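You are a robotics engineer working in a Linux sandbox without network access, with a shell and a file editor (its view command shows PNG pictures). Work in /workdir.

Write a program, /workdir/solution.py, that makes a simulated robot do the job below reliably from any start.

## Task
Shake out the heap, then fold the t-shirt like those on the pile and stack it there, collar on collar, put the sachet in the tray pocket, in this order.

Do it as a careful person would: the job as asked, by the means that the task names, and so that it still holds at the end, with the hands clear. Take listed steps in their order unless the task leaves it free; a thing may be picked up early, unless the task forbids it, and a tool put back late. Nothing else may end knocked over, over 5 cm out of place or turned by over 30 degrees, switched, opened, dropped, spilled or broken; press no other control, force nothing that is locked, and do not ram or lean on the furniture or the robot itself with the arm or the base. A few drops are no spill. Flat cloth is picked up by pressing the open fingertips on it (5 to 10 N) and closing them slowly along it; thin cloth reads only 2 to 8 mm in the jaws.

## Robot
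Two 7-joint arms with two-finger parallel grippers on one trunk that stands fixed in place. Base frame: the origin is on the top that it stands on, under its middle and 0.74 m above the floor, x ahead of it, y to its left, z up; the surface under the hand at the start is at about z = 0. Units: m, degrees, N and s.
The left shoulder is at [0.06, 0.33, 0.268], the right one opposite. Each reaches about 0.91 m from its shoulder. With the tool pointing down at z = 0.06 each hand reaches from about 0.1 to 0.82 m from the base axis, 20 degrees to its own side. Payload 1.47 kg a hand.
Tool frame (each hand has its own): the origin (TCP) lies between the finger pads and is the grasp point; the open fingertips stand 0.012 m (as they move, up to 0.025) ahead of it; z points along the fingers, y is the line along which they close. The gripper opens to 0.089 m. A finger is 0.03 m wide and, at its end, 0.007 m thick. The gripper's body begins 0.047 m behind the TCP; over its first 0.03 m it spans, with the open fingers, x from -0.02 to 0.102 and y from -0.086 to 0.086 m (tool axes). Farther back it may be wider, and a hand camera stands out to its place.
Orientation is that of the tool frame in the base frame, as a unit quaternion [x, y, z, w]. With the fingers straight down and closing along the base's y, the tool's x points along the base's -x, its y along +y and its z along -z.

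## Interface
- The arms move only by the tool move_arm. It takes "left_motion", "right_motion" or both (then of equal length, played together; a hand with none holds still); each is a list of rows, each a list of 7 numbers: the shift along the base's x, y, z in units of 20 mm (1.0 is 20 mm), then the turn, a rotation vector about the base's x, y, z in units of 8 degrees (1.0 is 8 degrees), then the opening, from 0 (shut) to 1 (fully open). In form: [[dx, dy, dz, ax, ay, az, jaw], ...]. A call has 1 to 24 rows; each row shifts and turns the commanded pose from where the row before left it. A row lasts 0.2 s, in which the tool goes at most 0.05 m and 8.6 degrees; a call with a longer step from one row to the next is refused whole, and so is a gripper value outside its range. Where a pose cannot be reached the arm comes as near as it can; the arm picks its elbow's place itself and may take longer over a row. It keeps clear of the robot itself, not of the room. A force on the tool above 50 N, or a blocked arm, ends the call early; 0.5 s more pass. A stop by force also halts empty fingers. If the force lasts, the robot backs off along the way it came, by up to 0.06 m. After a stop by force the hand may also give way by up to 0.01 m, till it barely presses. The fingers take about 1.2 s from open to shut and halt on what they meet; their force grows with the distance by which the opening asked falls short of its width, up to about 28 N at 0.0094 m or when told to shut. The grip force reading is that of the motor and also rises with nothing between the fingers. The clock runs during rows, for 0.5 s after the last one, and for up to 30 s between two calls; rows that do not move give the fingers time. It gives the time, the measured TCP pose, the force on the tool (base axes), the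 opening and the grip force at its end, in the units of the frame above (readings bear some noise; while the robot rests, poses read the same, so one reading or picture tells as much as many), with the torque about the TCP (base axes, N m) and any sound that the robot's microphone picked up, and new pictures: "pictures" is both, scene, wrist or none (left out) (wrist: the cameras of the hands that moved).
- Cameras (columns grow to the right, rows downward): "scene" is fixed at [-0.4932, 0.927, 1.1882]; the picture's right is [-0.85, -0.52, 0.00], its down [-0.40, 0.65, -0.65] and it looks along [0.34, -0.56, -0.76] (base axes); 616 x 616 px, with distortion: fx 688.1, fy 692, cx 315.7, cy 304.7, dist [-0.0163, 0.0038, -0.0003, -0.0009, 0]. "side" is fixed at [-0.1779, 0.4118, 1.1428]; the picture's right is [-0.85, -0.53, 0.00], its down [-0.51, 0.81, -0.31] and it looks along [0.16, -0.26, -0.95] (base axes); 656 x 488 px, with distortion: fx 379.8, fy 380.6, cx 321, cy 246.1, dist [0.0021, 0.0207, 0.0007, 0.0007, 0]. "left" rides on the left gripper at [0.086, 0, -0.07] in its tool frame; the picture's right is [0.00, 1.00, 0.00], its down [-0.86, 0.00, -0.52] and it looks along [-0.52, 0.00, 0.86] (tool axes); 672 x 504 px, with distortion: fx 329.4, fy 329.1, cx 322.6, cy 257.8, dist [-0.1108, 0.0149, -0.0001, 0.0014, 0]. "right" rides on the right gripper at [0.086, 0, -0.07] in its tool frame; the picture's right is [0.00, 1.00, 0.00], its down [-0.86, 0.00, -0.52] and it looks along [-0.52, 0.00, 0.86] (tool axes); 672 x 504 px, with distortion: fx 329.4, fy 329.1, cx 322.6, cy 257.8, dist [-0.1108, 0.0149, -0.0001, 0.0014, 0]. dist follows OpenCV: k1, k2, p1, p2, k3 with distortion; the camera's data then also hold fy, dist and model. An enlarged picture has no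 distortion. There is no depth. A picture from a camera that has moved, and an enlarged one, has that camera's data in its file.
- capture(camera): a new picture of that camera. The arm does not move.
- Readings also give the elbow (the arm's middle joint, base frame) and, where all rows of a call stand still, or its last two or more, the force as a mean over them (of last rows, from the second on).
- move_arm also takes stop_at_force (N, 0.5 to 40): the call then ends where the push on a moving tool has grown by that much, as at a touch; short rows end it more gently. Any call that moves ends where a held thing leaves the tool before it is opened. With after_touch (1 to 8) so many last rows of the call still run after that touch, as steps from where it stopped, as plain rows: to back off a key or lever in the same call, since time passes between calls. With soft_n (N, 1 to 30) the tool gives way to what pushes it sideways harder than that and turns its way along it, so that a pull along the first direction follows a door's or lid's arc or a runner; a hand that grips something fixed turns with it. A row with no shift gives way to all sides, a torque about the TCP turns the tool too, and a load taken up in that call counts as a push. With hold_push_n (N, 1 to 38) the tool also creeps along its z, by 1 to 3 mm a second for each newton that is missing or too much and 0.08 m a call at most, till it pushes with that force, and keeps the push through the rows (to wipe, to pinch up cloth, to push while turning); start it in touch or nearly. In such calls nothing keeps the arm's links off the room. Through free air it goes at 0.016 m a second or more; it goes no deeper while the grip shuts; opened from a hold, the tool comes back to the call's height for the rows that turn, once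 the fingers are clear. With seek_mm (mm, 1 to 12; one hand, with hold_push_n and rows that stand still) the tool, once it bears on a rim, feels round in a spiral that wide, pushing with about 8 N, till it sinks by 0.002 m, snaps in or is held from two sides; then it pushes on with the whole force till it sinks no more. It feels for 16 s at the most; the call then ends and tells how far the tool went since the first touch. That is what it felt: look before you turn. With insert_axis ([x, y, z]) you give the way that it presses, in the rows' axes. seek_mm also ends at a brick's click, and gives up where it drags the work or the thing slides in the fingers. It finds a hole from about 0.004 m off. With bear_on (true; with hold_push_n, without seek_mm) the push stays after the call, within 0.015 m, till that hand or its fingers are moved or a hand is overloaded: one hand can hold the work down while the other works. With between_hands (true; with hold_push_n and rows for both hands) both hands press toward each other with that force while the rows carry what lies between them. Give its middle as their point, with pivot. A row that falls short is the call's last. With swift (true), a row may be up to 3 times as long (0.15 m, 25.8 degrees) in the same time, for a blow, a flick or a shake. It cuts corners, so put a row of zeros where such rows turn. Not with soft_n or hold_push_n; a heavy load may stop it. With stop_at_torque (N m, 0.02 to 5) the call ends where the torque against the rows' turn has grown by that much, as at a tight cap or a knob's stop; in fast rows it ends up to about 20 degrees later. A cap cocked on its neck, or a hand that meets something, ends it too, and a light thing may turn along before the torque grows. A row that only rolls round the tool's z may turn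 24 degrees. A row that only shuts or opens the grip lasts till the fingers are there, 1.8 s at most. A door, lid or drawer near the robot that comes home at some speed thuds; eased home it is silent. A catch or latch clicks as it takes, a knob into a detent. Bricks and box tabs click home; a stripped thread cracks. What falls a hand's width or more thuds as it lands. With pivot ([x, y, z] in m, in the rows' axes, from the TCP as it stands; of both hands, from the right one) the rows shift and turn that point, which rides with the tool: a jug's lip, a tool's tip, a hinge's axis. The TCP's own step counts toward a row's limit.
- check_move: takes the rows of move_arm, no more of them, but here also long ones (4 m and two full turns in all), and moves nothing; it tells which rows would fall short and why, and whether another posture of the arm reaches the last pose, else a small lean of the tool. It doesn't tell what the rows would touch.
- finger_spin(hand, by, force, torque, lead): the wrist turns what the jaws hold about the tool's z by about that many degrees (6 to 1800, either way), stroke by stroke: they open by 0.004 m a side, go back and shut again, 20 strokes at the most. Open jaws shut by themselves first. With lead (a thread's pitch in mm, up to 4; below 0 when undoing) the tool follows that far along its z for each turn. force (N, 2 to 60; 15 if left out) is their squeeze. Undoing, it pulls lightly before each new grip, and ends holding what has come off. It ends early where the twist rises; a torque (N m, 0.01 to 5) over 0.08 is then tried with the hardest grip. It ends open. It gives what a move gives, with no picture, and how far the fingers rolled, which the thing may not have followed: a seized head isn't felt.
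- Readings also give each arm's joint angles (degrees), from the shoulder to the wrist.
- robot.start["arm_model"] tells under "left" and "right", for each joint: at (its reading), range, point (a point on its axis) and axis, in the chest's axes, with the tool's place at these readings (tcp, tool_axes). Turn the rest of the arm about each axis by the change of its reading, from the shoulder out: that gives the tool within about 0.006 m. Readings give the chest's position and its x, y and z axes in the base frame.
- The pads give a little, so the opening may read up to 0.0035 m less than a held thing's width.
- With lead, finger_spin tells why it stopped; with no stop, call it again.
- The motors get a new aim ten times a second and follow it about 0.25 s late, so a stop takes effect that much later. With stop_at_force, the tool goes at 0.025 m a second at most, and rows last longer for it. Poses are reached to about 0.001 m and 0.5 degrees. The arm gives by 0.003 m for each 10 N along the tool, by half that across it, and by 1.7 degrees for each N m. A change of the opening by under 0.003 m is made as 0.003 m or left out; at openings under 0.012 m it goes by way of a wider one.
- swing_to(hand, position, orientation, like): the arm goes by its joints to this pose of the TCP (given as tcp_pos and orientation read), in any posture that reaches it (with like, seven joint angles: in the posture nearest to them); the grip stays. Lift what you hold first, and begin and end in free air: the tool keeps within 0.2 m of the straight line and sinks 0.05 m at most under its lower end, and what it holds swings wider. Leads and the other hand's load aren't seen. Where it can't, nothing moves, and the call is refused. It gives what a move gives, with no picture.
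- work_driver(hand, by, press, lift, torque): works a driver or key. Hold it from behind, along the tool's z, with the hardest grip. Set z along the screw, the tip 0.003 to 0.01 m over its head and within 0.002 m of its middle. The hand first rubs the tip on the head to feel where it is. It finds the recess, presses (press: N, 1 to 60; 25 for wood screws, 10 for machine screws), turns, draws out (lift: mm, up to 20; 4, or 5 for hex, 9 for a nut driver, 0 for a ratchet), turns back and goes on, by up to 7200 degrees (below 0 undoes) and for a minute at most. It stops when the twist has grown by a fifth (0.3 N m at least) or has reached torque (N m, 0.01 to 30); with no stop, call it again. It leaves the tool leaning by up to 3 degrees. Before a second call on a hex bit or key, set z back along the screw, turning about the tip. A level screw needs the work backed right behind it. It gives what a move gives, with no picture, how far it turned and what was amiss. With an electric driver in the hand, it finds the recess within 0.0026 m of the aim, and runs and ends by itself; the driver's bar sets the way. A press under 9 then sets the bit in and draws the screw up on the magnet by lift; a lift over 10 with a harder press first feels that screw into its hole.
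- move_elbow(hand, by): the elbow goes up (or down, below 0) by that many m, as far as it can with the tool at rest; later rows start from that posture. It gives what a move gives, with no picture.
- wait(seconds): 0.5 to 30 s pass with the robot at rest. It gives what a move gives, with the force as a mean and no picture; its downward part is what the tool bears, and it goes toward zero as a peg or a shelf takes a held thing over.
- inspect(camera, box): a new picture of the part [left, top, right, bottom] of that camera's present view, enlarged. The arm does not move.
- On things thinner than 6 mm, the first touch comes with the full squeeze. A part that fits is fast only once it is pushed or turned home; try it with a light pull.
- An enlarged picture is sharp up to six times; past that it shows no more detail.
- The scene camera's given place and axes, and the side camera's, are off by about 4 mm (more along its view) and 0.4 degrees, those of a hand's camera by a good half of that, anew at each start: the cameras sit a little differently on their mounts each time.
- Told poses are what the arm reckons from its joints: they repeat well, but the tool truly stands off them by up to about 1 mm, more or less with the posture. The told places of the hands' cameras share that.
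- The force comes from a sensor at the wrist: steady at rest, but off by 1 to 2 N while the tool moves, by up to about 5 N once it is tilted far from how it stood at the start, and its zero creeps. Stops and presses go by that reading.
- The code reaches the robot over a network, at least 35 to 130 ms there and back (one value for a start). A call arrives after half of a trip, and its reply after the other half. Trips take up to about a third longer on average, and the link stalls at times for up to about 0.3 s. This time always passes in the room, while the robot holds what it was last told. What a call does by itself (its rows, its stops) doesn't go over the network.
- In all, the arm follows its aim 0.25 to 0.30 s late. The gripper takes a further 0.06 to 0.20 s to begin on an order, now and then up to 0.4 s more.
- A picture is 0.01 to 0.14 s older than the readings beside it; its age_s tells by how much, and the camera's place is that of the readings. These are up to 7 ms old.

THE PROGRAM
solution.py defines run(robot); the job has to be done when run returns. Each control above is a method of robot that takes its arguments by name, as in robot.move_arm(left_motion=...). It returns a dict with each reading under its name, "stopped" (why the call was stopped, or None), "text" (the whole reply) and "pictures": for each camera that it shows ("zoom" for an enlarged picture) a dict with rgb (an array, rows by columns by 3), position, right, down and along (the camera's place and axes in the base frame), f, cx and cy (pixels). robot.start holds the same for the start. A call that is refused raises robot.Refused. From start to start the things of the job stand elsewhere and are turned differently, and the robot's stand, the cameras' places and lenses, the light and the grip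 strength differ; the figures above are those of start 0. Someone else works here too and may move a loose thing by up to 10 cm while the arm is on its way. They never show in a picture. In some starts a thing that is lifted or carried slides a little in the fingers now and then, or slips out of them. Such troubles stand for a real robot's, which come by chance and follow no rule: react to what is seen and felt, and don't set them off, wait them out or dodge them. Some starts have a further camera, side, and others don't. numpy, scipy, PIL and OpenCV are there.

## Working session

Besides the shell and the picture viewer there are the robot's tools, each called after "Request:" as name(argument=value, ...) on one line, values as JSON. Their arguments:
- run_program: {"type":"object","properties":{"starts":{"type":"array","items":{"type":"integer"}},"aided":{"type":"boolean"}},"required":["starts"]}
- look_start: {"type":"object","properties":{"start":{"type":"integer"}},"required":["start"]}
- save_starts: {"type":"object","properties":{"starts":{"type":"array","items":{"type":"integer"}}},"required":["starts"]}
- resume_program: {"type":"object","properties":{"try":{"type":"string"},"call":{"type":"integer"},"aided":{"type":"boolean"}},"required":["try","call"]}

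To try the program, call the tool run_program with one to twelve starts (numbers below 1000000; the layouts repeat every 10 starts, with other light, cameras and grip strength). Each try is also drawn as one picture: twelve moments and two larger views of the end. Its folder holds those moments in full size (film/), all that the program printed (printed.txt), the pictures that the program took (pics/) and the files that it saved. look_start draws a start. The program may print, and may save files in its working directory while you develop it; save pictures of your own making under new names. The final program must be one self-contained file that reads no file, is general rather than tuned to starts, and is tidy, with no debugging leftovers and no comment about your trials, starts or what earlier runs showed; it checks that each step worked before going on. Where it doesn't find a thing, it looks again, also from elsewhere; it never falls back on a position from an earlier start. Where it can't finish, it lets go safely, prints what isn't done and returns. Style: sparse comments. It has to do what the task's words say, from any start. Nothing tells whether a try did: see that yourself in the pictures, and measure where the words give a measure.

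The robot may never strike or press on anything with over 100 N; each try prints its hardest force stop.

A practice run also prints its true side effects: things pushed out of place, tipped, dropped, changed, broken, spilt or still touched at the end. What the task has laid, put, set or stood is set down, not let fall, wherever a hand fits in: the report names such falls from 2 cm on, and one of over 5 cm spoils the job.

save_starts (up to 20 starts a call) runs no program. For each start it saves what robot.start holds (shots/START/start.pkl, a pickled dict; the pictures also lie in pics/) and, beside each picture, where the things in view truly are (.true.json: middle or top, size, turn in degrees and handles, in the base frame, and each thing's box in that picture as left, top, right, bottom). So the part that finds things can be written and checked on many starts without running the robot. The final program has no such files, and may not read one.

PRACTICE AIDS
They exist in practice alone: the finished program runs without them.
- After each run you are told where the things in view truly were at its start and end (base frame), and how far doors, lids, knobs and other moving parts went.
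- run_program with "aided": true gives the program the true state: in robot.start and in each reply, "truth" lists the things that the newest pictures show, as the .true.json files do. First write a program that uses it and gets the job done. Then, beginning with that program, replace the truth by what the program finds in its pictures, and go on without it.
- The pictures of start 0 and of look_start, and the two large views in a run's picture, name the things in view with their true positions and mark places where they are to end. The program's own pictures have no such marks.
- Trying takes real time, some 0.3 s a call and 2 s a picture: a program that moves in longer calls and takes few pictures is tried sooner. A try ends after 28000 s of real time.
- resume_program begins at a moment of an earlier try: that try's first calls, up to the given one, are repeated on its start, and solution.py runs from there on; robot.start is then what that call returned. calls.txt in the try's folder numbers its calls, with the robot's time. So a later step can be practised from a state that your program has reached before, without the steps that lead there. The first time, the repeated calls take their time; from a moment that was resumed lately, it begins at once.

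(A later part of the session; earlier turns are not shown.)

```bash
cd /workdir; ls; wc -l dev/parts/*; cat dev/build.py; cat dev/parts/a_vision.py
```

```text
dev
pics
runs
shots
solution.py
start0
view
  362 dev/parts/a_vision.py
  290 dev/parts/b_arms.py
  562 dev/parts/c_job.py
   45 dev/parts/dbg.py
 1259 total
import sys,re
P='/workdir/dev/parts/'
a,b,c,d=(open(P+f).read() for f in ('a_vision.py','b_arms.py','c_job.py','dbg.py'))
mode=sys.argv[1]
if mode=='final':
    s=''.join(l for l in (a+b+c).splitlines(True) if not l.rstrip().endswith('#dbg'))
else:
    s=a+'\n'+d+b+c
    if len(sys.argv)>2: s+='\n\n'+open(sys.argv[2]).read()
compile(s,'s','exec')
open('/workdir/solution.py','w').write(s); print(len(s.splitlines()),'lines')
"""Shake out a t-shirt, fold it like those on the pile, stack it there, and put the sachet in the tray pocket."""
from contextlib import suppress
from itertools import permutations
from types import SimpleNamespace

import cv2
import numpy as np
from scipy import ndimage
from scipy.spatial.transform import Rotation as Rot

SIDE = {'left': 1, 'right': -1}
OTHER = {'left': 'right', 'right': 'left'}
OUTSIDE = {'left': 270, 'right': 90}
OPEN = 0.089
WOOD = np.array([1.265, 1.0, 0.625])
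BODY, SLEEVE = 0.87, 1.36  # half the width of a spread t-shirt, in widths of a folded one


class Failed(Exception):
    """A step did not work."""


class Slipped(Failed):
    """A move was cut short because something left the fingers."""


def unit(degrees):
    return np.array([np.cos(np.radians(degrees)), np.sin(np.radians(degrees))])


def heading(vector):
    return float(np.degrees(np.arctan2(vector[1], vector[0])))


def wrap(degrees, about=0.0, period=360.0):
    return about + (degrees - about + period / 2) % period - period / 2


class Frame:
    """Axes on the table: a runs along the heading, b to its left."""

    def __init__(self, origin, turn=0.0):
        self.origin, self.turn = np.array(origin, float), turn
        self.axes = np.array([unit(turn), unit(turn + 90)])

    def __call__(self, a, b=0.0):
        return self.origin + np.stack(np.broadcast_arrays(a, b), -1) @ self.axes

    def local(self, xy):
        return (np.asarray(xy) - self.origin) @ self.axes.T


# ---------------------------------------------------------------- pictures

def project(pic, points):
    d = points - np.array(pic['position'])
    depth = np.maximum(d @ pic['along'], 1e-3)
    x, y = d @ pic['right'] / depth, d @ pic['down'] / depth
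    k1, k2, p1, p2, k3 = pic.get('dist', [0] * 5)
    r2 = np.minimum(x * x + y * y, 3)
    gain = 1 + k1 * r2 + k2 * r2 ** 2 + k3 * r2 ** 3
    u = x * gain + 2 * p1 * x * y + p2 * (r2 + 2 * x * x)
    v = y * gain + 2 * p2 * x * y + p1 * (r2 + 2 * y * y)
    return pic['f'] * u + pic['cx'], pic.get('fy', pic['f']) * v + pic['cy']


def unhidden(pic, u, v):
    """Which pixels of a hand's camera lie in the picture and clear of the fingers."""
    rows, columns = pic['rgb'].shape[:2]
    x, y = abs(u - pic['cx']) / pic['f'], (v - pic['cy']) / pic['f']
    inside = (u > 1) & (u < columns - 2) & (v > 1) & (v < rows - 2)
    if pic.get('holding'):
        return inside & (y < -0.03)
    return inside & (y < 0.62) & ~((y > 0.14) & (x > 0.31) & (x < 0.4 + 1.05 * y))


def blue(r, g, b):
    return (g + b - 2 * r) / (g + b + 2 * r + 20)


def motif(r, g, b):
    return np.maximum(0.8 * g - np.maximum(r, b), np.minimum(0.24 * r - b, g - 0.5 * r)) / (g + 20)


def cloth(r, g, b):
    dark = np.minimum(blue(r, g, b) + 0.07, 0.6 - r / np.percentile(r, 70))
    plain = np.minimum(np.maximum(blue(r, g, b) - 0.08, dark), 0.02 - purple(r, g, b))
    return np.maximum(plain, motif(r, g, b))


def purple(r, g, b):
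    return np.minimum((r + b - 2 * g) / (r + b + 2 * g + 20) - 0.045, np.minimum(b - 0.78 * g, r - g) / (g + 20))


def pale(r, g, b):
    return (b - r) / (b + r + 20)


def bright(r, g, b):
    return np.log(r + g + b + 20)


class Plan:
    """Pictures laid onto a level plane at height z, on a grid in the given frame."""

    def __init__(self, pics, frame, a, b, z, step=0.001):
        self.frame, self.step = frame, step
        self.a, self.b = np.arange(*a, step), np.arange(*b, step)
        self.xy = frame(self.a[:, None], self.b[None, :])
        points = np.dstack([self.xy, np.full(self.xy.shape[:2], z)])
        self.views = []
        for pic in pics:
            u, v = project(pic, points)
            image = cv2.GaussianBlur(np.asarray(pic['rgb'], np.float32), (0, 0), 0.7)
            rgb = cv2.remap(image, u.astype(np.float32), v.astype(np.float32), cv2.INTER_LINEAR)
            self.views.append((np.moveaxis(rgb, -1, 0), unhidden(pic, u, v)))
        self.seen = np.any([seen for _, seen in self.views], axis=0)

    def layers(self, colour):
        return [np.where(seen, colour(*rgb), np.nan) for rgb, seen in self.views]

    def score(self, colour):
        """The least over the views, so that what stands above the plane is not smeared."""
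        return np.fmin.reduce(self.layers(colour))

    def area(self, mask):
        return mask.sum() * self.step ** 2

    def blob(self, mask, core, least):
        """The patch of the mask that holds most of the core, without holes."""
        labels, count = ndimage.label(ndimage.binary_opening(mask, iterations=2))
        sizes = ndimage.sum(core, labels, range(1, count + 1)) * self.step ** 2
        if count == 0 or sizes.max() < least:
            return None
        patch = ndimage.binary_closing(labels == 1 + sizes.argmax(), iterations=3)
        return ndimage.binary_fill_holes(patch)

    def garment(self, where=True):
        mask = (self.score(cloth) > 0) & where
        mask = ndimage.binary_closing(mask, iterations=3)
        return self.blob(mask, self.score(blue) > 0.15, 0.006)

    def at(self, mask, xy):
        index = (self.frame.local(xy) - [self.a[0], self.b[0]]) / self.step
        return ndimage.map_coordinates(mask.astype(np.float32), np.moveaxis(index, -1, 0), order=1)

    def opened(self, mask, radius):
        core = ndimage.distance_transform_edt(mask) * self.step > radius
        return ndimage.distance_transform_edt(~core) * self.step <= radius if core.any() else core


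def limits(points, axis, step=0.004):
    """Per slice along the axis: its place, and the least and greatest of the other coordinate."""
    slices = np.floor(points[:, axis] / step).astype(int)
    index = np.unique(slices)
    other = points[:, 1 - axis]
    low, high = (np.array(f(other, slices - index[0] + 1, index - index[0] + 1)) for f in (ndimage.minimum, ndimage.maximum))
    return (index + 0.5) * step, low, high


def square_up(points, turn, first, last):
    """The frame on the middle line of a shape whose sides run along the turn, judged between two shares of its length."""
    frame = Frame(points.mean(0), turn)
    for _ in range(3):
        a, low, high = limits(frame.local(points), 0)
        use = slice(int(first * len(a)), int(last * len(a)))
        slope, offset = np.polyfit(a[use], (low + high)[use] / 2, 1)
        frame = Frame(frame(0, offset), frame.turn + np.degrees(np.arctan(slope)))
    return frame


def collar(local, sign):
    """The middle between the two points of a collar that lies at that end (1 or -1) of the axis."""
    halves = [local[(0.015 < side * local[:, 1]) & (side * local[:, 1] < 0.075)] for side in (1, -1)]
    return np.mean([half[sign * half[:, 0] > (sign * half[:, 0]).max() - 0.003].mean(0) for half in halves], axis=0)


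def box_turn(points, near):
    turn = cv2.minAreaRect((points * 1000).astype(np.float32))[2]
    return wrap(turn, near, 90)


def level(pics, frame, half, heights):
    """The height at which two views of a patch agree best."""
    def match(z):
        plan = Plan(pics, frame, (-half[0], half[0]), (-half[1], half[1]), z, 0.002)
        first, second = (np.array([bright(*rgb), blue(*rgb) * 3]) for rgb, _ in plan.views)
        first, second = (x - ndimage.gaussian_filter(x, (0, 4, 4)) for x in (first, second))
        both = plan.views[0][1] & plan.views[1][1]
        return (first * second)[:, both].sum() / np.sqrt((first[:, both] ** 2).sum() * (second[:, both] ** 2).sum() + 1e-9)
    return float(max(heights, key=match))


def white_balance(pic):
    """The gains that take a camera's colour cast off the wooden table."""
    (rgb, seen), = Plan([pic], Frame((0, 0)), (0.25, 0.62), (-0.3, 0.3), 0, 0.004).views
    table = np.median(rgb[:, seen], axis=1)
    return np.clip(WOOD * table[1] / table, 0.8, 1.25)


def find_wall(pics):
    plan = Plan(pics, Frame((0, 0)), (0.55, 0.8), (-0.2, 0.3), 0, 0.002)
    profile = np.median(np.nan_to_num(plan.score(bright)), axis=1)
    dip = np.minimum(profile[:-16], profile[16:]) - profile[8:-8]
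    return plan.a[8 + dip.argmax()] if dip.max() > 0.12 else np.inf


def find_folded(pics, near, z, turn):
    """Middle, axis and size of the folded garment near a place; the axis is the one nearest to the turn."""
    plan = Plan(pics, Frame(near), (-0.26, 0.26), (-0.26, 0.26), z)
    mask = plan.garment()
    if mask is None:
        return None
    points = plan.xy[mask]
    frame = square_up(points, box_turn(points, turn), 0.15, 0.75)
    local = frame.local(points)
    a, low, high = limits(local, 0)
    b, back, front = limits(local, 1)
    sides = slice(int(0.15 * len(a)), int(0.75 * len(a)))
    width = np.median((high - low)[sides])
    rear, tips = np.median(back[abs(b) < 0.35 * width]), front.max()
    printed = frame.local(plan.xy[mask & (plan.score(motif) > 0)])
    return SimpleNamespace(
        frame=Frame(frame((rear + tips) / 2), frame.turn), width=width, length=tips - rear, z=z,
        fill=plan.area(mask) / (width * (tips - rear)),
        out=max(high.max() - width / 2, -low.min() - width / 2, rear - back.min()),
        motif=printed.mean(0) - [(rear + tips) / 2, 0] if len(printed) > 300 else None, plan=plan, mask=mask)


def tops(top, pile):
    """Whether the pile has grown by a shirt that keeps to its edges and lies the same way round."""
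    edges = abs(pile.frame.local(top.frame.origin)) + abs(np.array([top.length - pile.length, top.width - pile.width])) / 2
    alike = pile.motif is None or (top.motif is not None and np.linalg.norm(top.frame(*top.motif) - pile.frame(*pile.motif)) < 0.035)
    return top.z > pile.z + 0.006 and edges.max() < 0.022 and top.out < 0.02 and alike


def find_tabs(plan, mask):
    """The ends of a crumpled garment, each as a place to grip and its outward direction; blunt ones have no size."""
    body = plan.opened(mask, min(0.055, 0.85 * plan.step * ndimage.distance_transform_edt(mask).max()))
    reach = ndimage.distance_transform_edt(~body) * plan.step
    labels, count = ndimage.label(mask & (reach > 0.004))

    def tab(part, size):
        middle = plan.xy[part].mean(0)
        out = heading(middle - plan.xy[mask & (np.linalg.norm(plan.xy - middle, axis=2) < 0.08)].mean(0))
        frame = Frame(middle, out)
        return SimpleNamespace(at=frame(np.percentile(frame.local(plan.xy[part])[:, 0], 90) - 0.001), out=out, size=size)

    parts = [labels == k for k in range(1, count + 1)]
    tips = [part & (reach > reach[part].max() - 0.03) for part in parts if plan.area(part) > 0.00025]
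    tabs = [tab(tip, plan.area(tip)) for tip in tips]
    for direction in (45, -45, 90, -90, 180):
        along = np.where(mask, plan.xy @ unit(direction), -1)
        near = np.linalg.norm(plan.xy - plan.xy[along == along.max()][0], axis=2) < 0.03
        blunt = tab(near & (along > along.max() - 0.008), 0)
        if all(np.linalg.norm(blunt.at - other.at) > 0.07 for other in tabs):
            tabs.append(blunt)
    return tabs


def hem_weights(turn, size, step, half):
    """What cloth counts for, cell by cell round the middle of a hem: well along its rim, badly outside a t-shirt's shape."""
    cells = np.arange(-half, half + 1) * step
    a, b = np.moveaxis(Frame((0, 0), turn).local(np.dstack(np.meshgrid(cells, cells, indexing='ij'))), -1, 0) / size
    depth = np.minimum(-a, BODY - abs(b))
    within = (a < 0.03) & (abs(b) - 0.03 < np.interp(-a, [1.33, 1.34, 1.83, 2.47], [BODY, 1.08, SLEEVE, 0.28], right=-1))
    rim = (depth > 0) & (depth < 0.22) & (a > -1)
    weights = within + 0.9 * rim * (size / step) ** 2 / rim.sum()
    weights[(depth < -0.02) & (depth > -0.17) & (a > -1)] = -1.5
    return (weights * (step / size) ** 2 / 0.9).astype(np.float32)


def find_hem(plan, mask, size):
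    """The hem of a shirt that folds to this width: its frame (a points out of the cloth), corners and side up."""
    step, half = 5 * plan.step, 92
    coarse = np.pad(ndimage.uniform_filter(mask.astype(np.float32), 5)[2::5, 2::5], half)
    points, printed = plan.xy[mask], plan.xy[mask & (plan.score(motif) > 0)]
    face_up, area, fits = len(printed) * plan.step ** 2 > 0.0003, plan.area(mask) / size ** 2, []
    for turn in range(-180, 180, 4):
        # The far edge is the one that was held, and a shirt held by its hem comes down in full.
        if area > (3.6 if abs(turn) < 35 else 2.2):
            scores = cv2.matchTemplate(coarse, hem_weights(turn, size, step, half), cv2.TM_CCORR)
            frame = Frame(plan.xy[2::5, 2::5][np.unravel_index(scores.argmax(), scores.shape)], turn)
            if not face_up or abs(frame.local(printed.mean(0))[1]) < 0.4 * size:
                fits.append((scores.max() - area / 0.9, frame))
    score, frame = max(fits, key=lambda fit: fit[0], default=(0, None))
    if score < 0.68:
        return None
    local = frame.local(points)
    local = local[local[:, 0] > -0.4 * size]
    corners = {sign: local[(local @ [1, sign]).argmax()] for sign in (1, -1)}
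    return SimpleNamespace(frame=frame, corners=corners, face_up=face_up, score=score)


def find_sachet(pic, z):
    """Middle, long axis and size of the sachet's top, taken to be at height z."""
    centre = np.array(pic['position']) + np.array(pic['along']) * (z - pic['position'][2]) / pic['along'][2]
    reach = 0.9 * (pic['position'][2] - z)
    plan = Plan([pic], Frame(centre[:2]), (-reach, reach), (-reach, reach), z)
    score = plan.score(purple)
    mask = plan.blob(score > 0, score > 0.035, 0.0006)
    if mask is None:
        return None
    points = plan.xy[mask]
    frame = Frame(points.mean(0), box_turn(points, 0))
    low, high = np.percentile(frame.local(points), [1, 99], axis=0)
    size = high - low
    whole = plan.seen[ndimage.binary_dilation(mask, iterations=4)].all()
    return SimpleNamespace(at=frame(*(low + high) / 2), turn=frame.turn + 90 * (size[1] > size[0]), z=z,
                           length=size.max(), width=size.min(), whole=whole, plan=plan, mask=mask)


def find_pocket(pic, pile, z):
    """The walled pocket behind the pile, with its frame on the outside of the rear wall; b runs along it."""
    frame = pile.frame
    for _ in range(2):
        plan = Plan([pic], frame, (-pile.length / 2 - 0.16, -pile.length / 2 + 0.03), (-0.2, 0.2), z)
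        score = plan.score(pale)
        wood, tray = np.nanpercentile(score[score < 0], [15, 90])
        score = np.where(plan.score(cloth) > 0, np.nan, score)
        mask = plan.blob(score > (wood + tray) / 2, score > tray - 0.02, 0.001)
        if mask is None:
            return None
        local = frame.local(plan.xy[mask])
        b, back, front = limits(local, 1)
        middle = slice(len(b) // 6, -len(b) // 6)
        slope, rear = np.polyfit(b[middle], back[middle], 1)
        a, low, high = limits(local, 0)
        walls = (a > rear + 0.01) & (a < rear + 0.06)
        if not walls.any():
            return None
        side, length = np.median((low + high)[walls]) / 2, np.median((high - low)[walls])
        frame = Frame(frame(0, side), frame.turn - np.degrees(np.arctan(slope)))
    return SimpleNamespace(frame=Frame(frame(rear), frame.turn), length=length, plan=plan, mask=mask,
                           depth=np.median((front - back)[middle]))


def outline(plan, mask, frame):
    """The edges of a laid garment in a frame: side(a, sign) and end(b, sign), with its extent."""
    local = frame.local(plan.xy[mask])
    a, right, left = limits(local, 0)
    b, back, front = limits(local, 1)
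    return SimpleNamespace(
        frame=frame, points=local, plan=plan, mask=mask, hem=np.median(front[abs(b) < 0.07]), neck=back[abs(b) < 0.08].min(),
        side=lambda at, sign: sign * np.interp(at, a, left if sign > 0 else right),
        end=lambda at, sign: np.interp(at, b, front if sign > 0 else back))


def centred(plan, mask, frame):
    """The outline of a shirt in the frame through its collar and the place where the given frame meets its waist."""
    for _ in range(2):
        body = outline(plan, mask, frame)
        waist, neck = frame(body.hem - 0.05), frame(*collar(body.points, -1))
        frame = Frame((waist + neck) / 2, heading(waist - neck))
    return outline(plan, mask, frame)


def sleeve_end(shirt, sign):
    """Where along the shirt the end of a sleeve lies, and how far out it reaches."""
    upper = shirt.points[shirt.points[:, 0] < shirt.hem - 0.2] * [1, sign]
    tip = np.percentile(upper[:, 1], 99.9)
    return upper[upper[:, 1] > tip - 0.025, 0].mean(), tip
```

```bash
cd /workdir; cat dev/parts/b_arms.py
```

```text
# ---------------------------------------------------------------- arms

def tool(yaw, pitch=0.0, roll=0.0):
    """Fingers down, closing across the yaw, camera behind it; pitch and roll tip the fingers along and across the yaw."""
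    return Rot.from_euler('ZYX', [yaw, -pitch, roll], degrees=True) * Rot.from_quat([0, 1, 0, 0])


class Chain:
    """Kinematics of one arm, used to choose its posture."""

    def __init__(self, start, hand):
        model, chest = start['arm_model'][hand], np.array(start['chest position'])
        self.rest, self.range, self.side = np.array(model['at']), np.array(model['range']), SIDE[hand]
        self.points, self.tcp = np.array(model['point']) + chest, np.array(model['tcp']) + chest
        self.axes = np.array(model['axis']) / np.linalg.norm(model['axis'], axis=1)[:, None]
        self.tool = Rot.from_matrix(np.array(model['tool_axes']).T).as_matrix()

    def forward(self, joints):
        turn, shift, points, axes = np.eye(3), np.zeros(3), [], []
        steps = Rot.from_rotvec(self.axes * np.radians(joints - self.rest)[:, None]).as_matrix()
        for point, axis, step in zip(self.points, self.axes, steps):
            points.append(turn @ point + shift)
            axes.append(turn @ axis)
            shift, turn = shift + turn @ (point - step @ point), turn @ step
        return turn @ self.tcp + shift, turn @ self.tool, np.array(points), np.array(axes)

    def balls(self, joints):
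        """The arm and its open gripper as balls: their middles and radii."""
        tcp, turn, points, _ = self.forward(joints)
        spine = np.vstack([points[[0, 2, 3, 5, 6]], tcp - 0.09 * turn[:, 2]])
        arm = np.linspace(spine[:-1], spine[1:], 8).reshape(-1, 3)
        hand = tcp + np.array([[0.08, 0, -0.08], [0, 0.06, -0.07], [0, -0.06, -0.07], [0, 0.035, -0.01], [0, -0.035, -0.01]]) @ turn.T
        return np.vstack([arm, hand]), np.r_[[0.05] * len(arm), [0.03] * len(hand)]

    def solve(self, position, orientation, swivel=0.0):
        """Elbow-up joint angles for a pose, and by how much they miss it."""
        goal, found = orientation.as_matrix(), []
        bearing = -self.side * heading(position - 0.2 * goal[:, 2] - self.points[0])
        for roll in (0, -120, 120):
            joints = np.array([bearing, -10, 0, 110, 0, 70, roll])
            for _ in range(60):
                tcp, turn, points, axes = self.forward(joints)
                error = np.r_[position - tcp, 0.3 * Rot.from_matrix(goal @ turn.T).as_rotvec(),
                              0.01 * np.radians(swivel - joints[2])]
                jacobian = np.vstack([np.cross(axes, tcp - points).T, 0.3 * axes.T, 0.01 * np.eye(7)[2]])
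                step = np.degrees(np.linalg.solve(jacobian.T @ jacobian + 1e-5 * np.eye(7), jacobian.T @ error))
                step *= min(1, 20 / (abs(step).max() + 1e-9))
                joints = np.clip(joints + step, self.range[:, 0] + 2, self.range[:, 1] - 2)
                if abs(step).max() < 0.02:
                    break
            found.append((joints, np.linalg.norm(error[:6])))
        return min(found, key=lambda f: f[1] + 2e-6 * abs(f[0][[4, 6]]).sum())


class Arms:
    def __init__(self, robot):
        self.robot, self.now, self.wall = robot, robot.start, np.inf
        start = robot.start
        if 'arm_model' not in start: start = pickle.load(open('/workdir/shots/4/start.pkl', 'rb'))  #dbg
        self.chains = {hand: Chain(start, hand) for hand in SIDE}
        self.jaw = {hand: self.width(hand) for hand in SIDE}
        self.gains = {hand: 1.0 for hand in SIDE}

    def call(self, name, **arguments):
        t0 = time.time()  #dbg
        if COUNT[0] > BUDGET[0]: raise SystemExit('call budget')  #dbg
        try:
            reply = getattr(self.robot, name)(**arguments)
        except self.robot.Refused as refusal:
            log('refused', name, arguments.get('hand'), arguments.get('position'), str(refusal)[:150])  #dbg
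            if 'may have moved' in str(refusal):
                self.now = self.robot.wait(seconds=0.5)
            raise Failed(str(refusal)) from None
        trace(name, arguments, reply, time.time() - t0)  #dbg
        if 'left_tcp_pos' in reply:
            self.now = reply
        return reply

    def position(self, hand):
        return np.array(self.now[hand + '_tcp_pos'])

    def orientation(self, hand):
        return Rot.from_quat(self.now[hand + '_orientation'])

    def width(self, hand):
        return self.now[hand + '_gripper_width']

    def joints(self, hand):
        return np.array(self.now[hand + '_joint angles'])

    def gap(self, joints):
        """The room between the arms at these joint angles."""
        (left, r), (right, s) = (self.chains[hand].balls(joints[hand]) for hand in SIDE)
        return (np.linalg.norm(left[:, None] - right, axis=2) - r[:, None] - s).min()

    def polar(self, hand, at, yaw=None):
        """Bearing and distance of a place from the arm's base, and the wrist's twist for a yaw there (0 to 360)."""
        if yaw is None:
            yaw = heading(-self.orientation(hand).apply([1, 0, 0]))
        offset = at[:2] - self.chains[hand].points[0, :2]
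        return np.array([heading(offset), np.linalg.norm(offset), (yaw - heading(offset)) % 360])

    def holds(self, hand):
        return self.jaw[hand] < 0.001 < self.width(hand)

    def grips_hard(self, hand):
        return self.now[hand + '_grip_force'] > 8

    def check_hold(self, hands):
        for hand in hands:
            if not self.holds(hand):
                raise Failed(f'the {hand} hand holds nothing')

    def off_wall(self, position, orientation, jaw):
        """The position, drawn back as far as the gripper needs to clear the wall."""
        half = 0.066 + 0.24 * jaw
        body = [[x, side * y, z] for x, y, z in ((0.106, 0.025, -0.08), (0.02, half, -0.06), (-0.02, half, -0.06), (-0.06, 0, -0.15))
                for side in (1, -1)]
        return np.array([min(position[0], self.wall - 0.004 - orientation.apply(body)[:, 0].max()), *position[1:]])

    @staticmethod
    def motion(rows):
        rows = np.array(rows) / [0.02, 0.02, 0.02, 8, 8, 8, OPEN]
        rows[:, 6] = rows[:, 6].clip(0, 1)
        return rows.tolist()

    def play(self, rows, **options):
        """Rows of (shift in m, turn in degrees, opening in m) for each hand; tells whether an asked-for touch ended them."""
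        for first in range(0, len(next(iter(rows.values()))), 24):
            motions = {hand + '_motion': self.motion(r[first:first + 24]) for hand, r in rows.items()}
            stopped = self.call('move_arm', **motions, pictures='none', **options)['stopped']
            self.jaw.update({hand: motions[hand + '_motion'][-1][6] * OPEN for hand in rows})
            if stopped and 'as was asked' in stopped:
                return True
            if stopped:
                raise (Slipped if 'left the tool' in stopped else Failed)(stopped)
        return False

    def plan(self, paths, speed, turn):
        """Rows through each hand's way points (position, orientation, opening); what is None or left out stays."""
        here = {hand: (self.position(hand), self.orientation(hand), self.jaw[hand]) for hand in paths}
        rows = {hand: [] for hand in paths}
        for points in zip(*paths.values()):
            there, steps = {}, {}
            for hand, point in zip(paths, points):
                position, orientation, jaw = (old if new is None else new for old, new in zip(here[hand], (*point, None, None)))
                position = self.off_wall(position, orientation, max(jaw, here[hand][2]))
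                there[hand] = position, orientation, jaw
                steps[hand] = np.r_[position - here[hand][0], (orientation * here[hand][1].inv()).as_rotvec(degrees=True)]
            seconds = max(max(np.linalg.norm(s[:3]) / speed, np.linalg.norm(s[3:]) / turn) for s in steps.values())
            count = max(1, int(np.ceil(seconds / 0.2)))
            for hand in paths:
                rows[hand] += [[*steps[hand] / count, jaw] for jaw in np.linspace(here[hand][2], there[hand][2], count + 1)[1:]]
            here = there
        return rows, {hand: here[hand][0] for hand in paths}

    def go(self, paths, speed=0.24, **options):
        rows, ends = self.plan(paths, speed, 42)
        touched = self.play(rows, **options)
        if not touched and any(np.linalg.norm(self.position(hand) - ends[hand]) > 0.015 for hand in paths):
            raise Failed('a hand fell short of its place')
        return touched

    def can_go(self, hand, path):
        rows = self.motion(self.plan({hand: path}, 2.0, 600)[0][hand])
        return 'every row is in reach' in self.call('check_move', **{hand + '_motion': rows})['text']

    def reaches(self, hand, position, orientation):
        return self.chains[hand].solve(np.array(position), orientation)[1] < 0.002

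    def stands(self, hand, position, orientation):
        return np.linalg.norm(position - self.position(hand)) + 0.1 * (orientation * self.orientation(hand).inv()).magnitude() < 0.006

    def posture(self, hand, position, orientation, swivel=0.0):
        return self.chains[hand].solve(np.array(position), orientation, swivel)[0]

    def swing(self, hand, position, orientation, swivel=0.0):
        def to(at):
            return self.call('swing_to', hand=hand, position=[float(x) for x in at], orientation=orientation.as_quat().tolist(),
                             like=self.posture(hand, at, orientation, swivel).tolist())['stopped']

        if self.stands(hand, position, orientation):
            return
        try:
            stopped = to(position)
        except Failed:
            stopped = to((self.position(hand) + position) / 2) or to(position)
        if stopped:
            raise Failed(stopped)

    @staticmethod
    def aside(hand):
        return [0.33, 0.3 * SIDE[hand] + 0.05, 0.27], tool(OUTSIDE[hand])

    def park(self, hand):
        self.swing(hand, *self.aside(hand))

    def room(self, hand, pose):
        """By how much a swing keeps farther from the other arm than a safe gap, or than the gap it starts with."""
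        here = {each: self.joints(each) for each in SIDE}
        gaps = [self.gap({**here, hand: joints}) for joints in np.linspace(here[hand], self.posture(hand, *pose), 12)]
        return min(gaps) - min(0.055, gaps[0] - 0.005)

    def place(self, poses):
        """Swings the hands to their poses; where the other arm is in the first one's way, it makes room."""
        rooms = {hand: self.room(hand, pose) for hand, pose in poses.items()}
        first = next((hand for hand in poses if rooms[hand] > 0), max(poses, key=rooms.get))
        if rooms[first] < min(-0.008, self.room(OTHER[first], self.aside(OTHER[first]))):
            log('park for', first, rooms)  #dbg
            self.park(OTHER[first])
        order = sorted(poses, key=lambda hand: hand != first)
        try:
            for hand in order:
                self.swing(hand, *poses[hand])
        except Failed:
            self.park(OTHER[hand])
            for each in sorted(poses, key=lambda each: each != hand):
                self.swing(each, *poses[each])

    @staticmethod
    def viewpoint(target, distance, yaw=180, tilt=0):
        """The pose in which the hand's camera looks at the target, tipped from straight down toward the yaw."""
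        orientation = tool(yaw, tilt - 31.2)
        return np.array(target) - orientation.apply(np.array([-0.518, 0, 0.855]) * distance + [0.086, 0, -0.07]), orientation

    def picture(self, hand):
        pic = self.call('capture', camera=hand)['pictures'][hand]
        return dict(pic, rgb=pic['rgb'] * self.gains[hand], holding=self.jaw[hand] < OPEN - 0.005)

    def look(self, hand, *view):
        self.place({hand: self.viewpoint(*view)})
        return self.picture(hand)

    def rise(self, hands, floor=0.0):
        """Straight up, then open and back from the wall; cloth that clings to a finger may drop off on the way."""
        for _ in range(3):
            paths = {}
            for hand in hands:
                x, y, z = self.position(hand)
                paths[hand] = [([x, y, max(z, floor + 0.11)],), ([min(x, 0.5), y, max(z, floor + 0.16)], None, OPEN)]
            with suppress(Slipped):
                self.play(self.plan(paths, 0.24, 42)[0])
                return

    def can_pinch(self, grips):
        joints = {hand: self.posture(hand, [*at, 0.06], tool(yaw)) for hand, (at, _, yaw) in grips.items()}
        return all(0.23 < self.polar(hand, at)[1] < 0.715 for hand, (at, _, _) in grips.items()) and self.gap(joints) > -0.003

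    def pinch(self, grips, opening=0.045, keep=1.0, floor=0.0, swivel=None):
        """Picks up cloth with each hand at (place, direction into the cloth, yaw).

        With keep at 1 the inner finger stays where it is and the outer one gathers the edge toward it.
        """
        turns = {hand: tool(yaw, 0, 3 * np.sin(np.radians(inward - yaw))) for hand, (_, inward, yaw) in grips.items()}
        self.place({hand: ([min(at[0], 0.54), at[1], floor + 0.15], turns[hand], (swivel or {}).get(hand, 0))
                    for hand, (at, _, _) in grips.items()})
        for deeper in (0, 0.01):
            paths, rows = {}, {}
            for hand, (at, inward, _) in grips.items():
                at, step = at + deeper * unit(inward), unit(inward) * max(keep * (opening - 0.004) / 12, 0.0002)
                paths[hand] = [([*at, floor + 0.085], turns[hand], opening), ([*at, floor + 0.031],)]
                rows[hand] = ([[0] * 6 + [opening]] * 2 + [[*step, 0, 0, 0, 0, jaw] for jaw in np.linspace(opening, 0, 7)[1:]]
                              + [[0] * 7])
            self.go(paths)
            self.play(rows, hold_push_n=6)
            grips = {hand: grips[hand] for hand in grips if not self.holds(hand)}
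            if not grips:
                return
        raise Failed('the cloth was not picked up')

    def slide(self, hand, at, yaw, stops, end_yaw):
        """Presses the open fingertips on cloth and slides it along the table through the stops; gives the way it went."""
        self.place({hand: ([min(at[0], 0.54), at[1], 0.15], tool(yaw))})
        self.go({hand: [([*at, 0.085], None, OPEN), ([*at, 0.029],)]})
        with suppress(Slipped):
            self.play({hand: [[0] * 6 + [OPEN]] * 8}, hold_push_n=6)
            path = [([*stop, self.position(hand)[2]], tool(end_yaw)) for stop in stops]
            self.play(self.plan({hand: path}, 0.14, 25)[0], hold_push_n=6)
        way = self.position(hand)[:2] - at
        self.rise([hand])
        return way

    def release(self, slides, gap, floor=0.0):
        """Opens a little and draws the fingers out level, which smooths the gathered cloth."""
        self.go({hand: [(None, None, self.width(hand) + gap)] for hand in slides})
        with suppress(Slipped):
            self.go({hand: [(self.position(hand) + slide,)] for hand, slide in slides.items()}, speed=0.08)
        self.rise(slides, floor)
```

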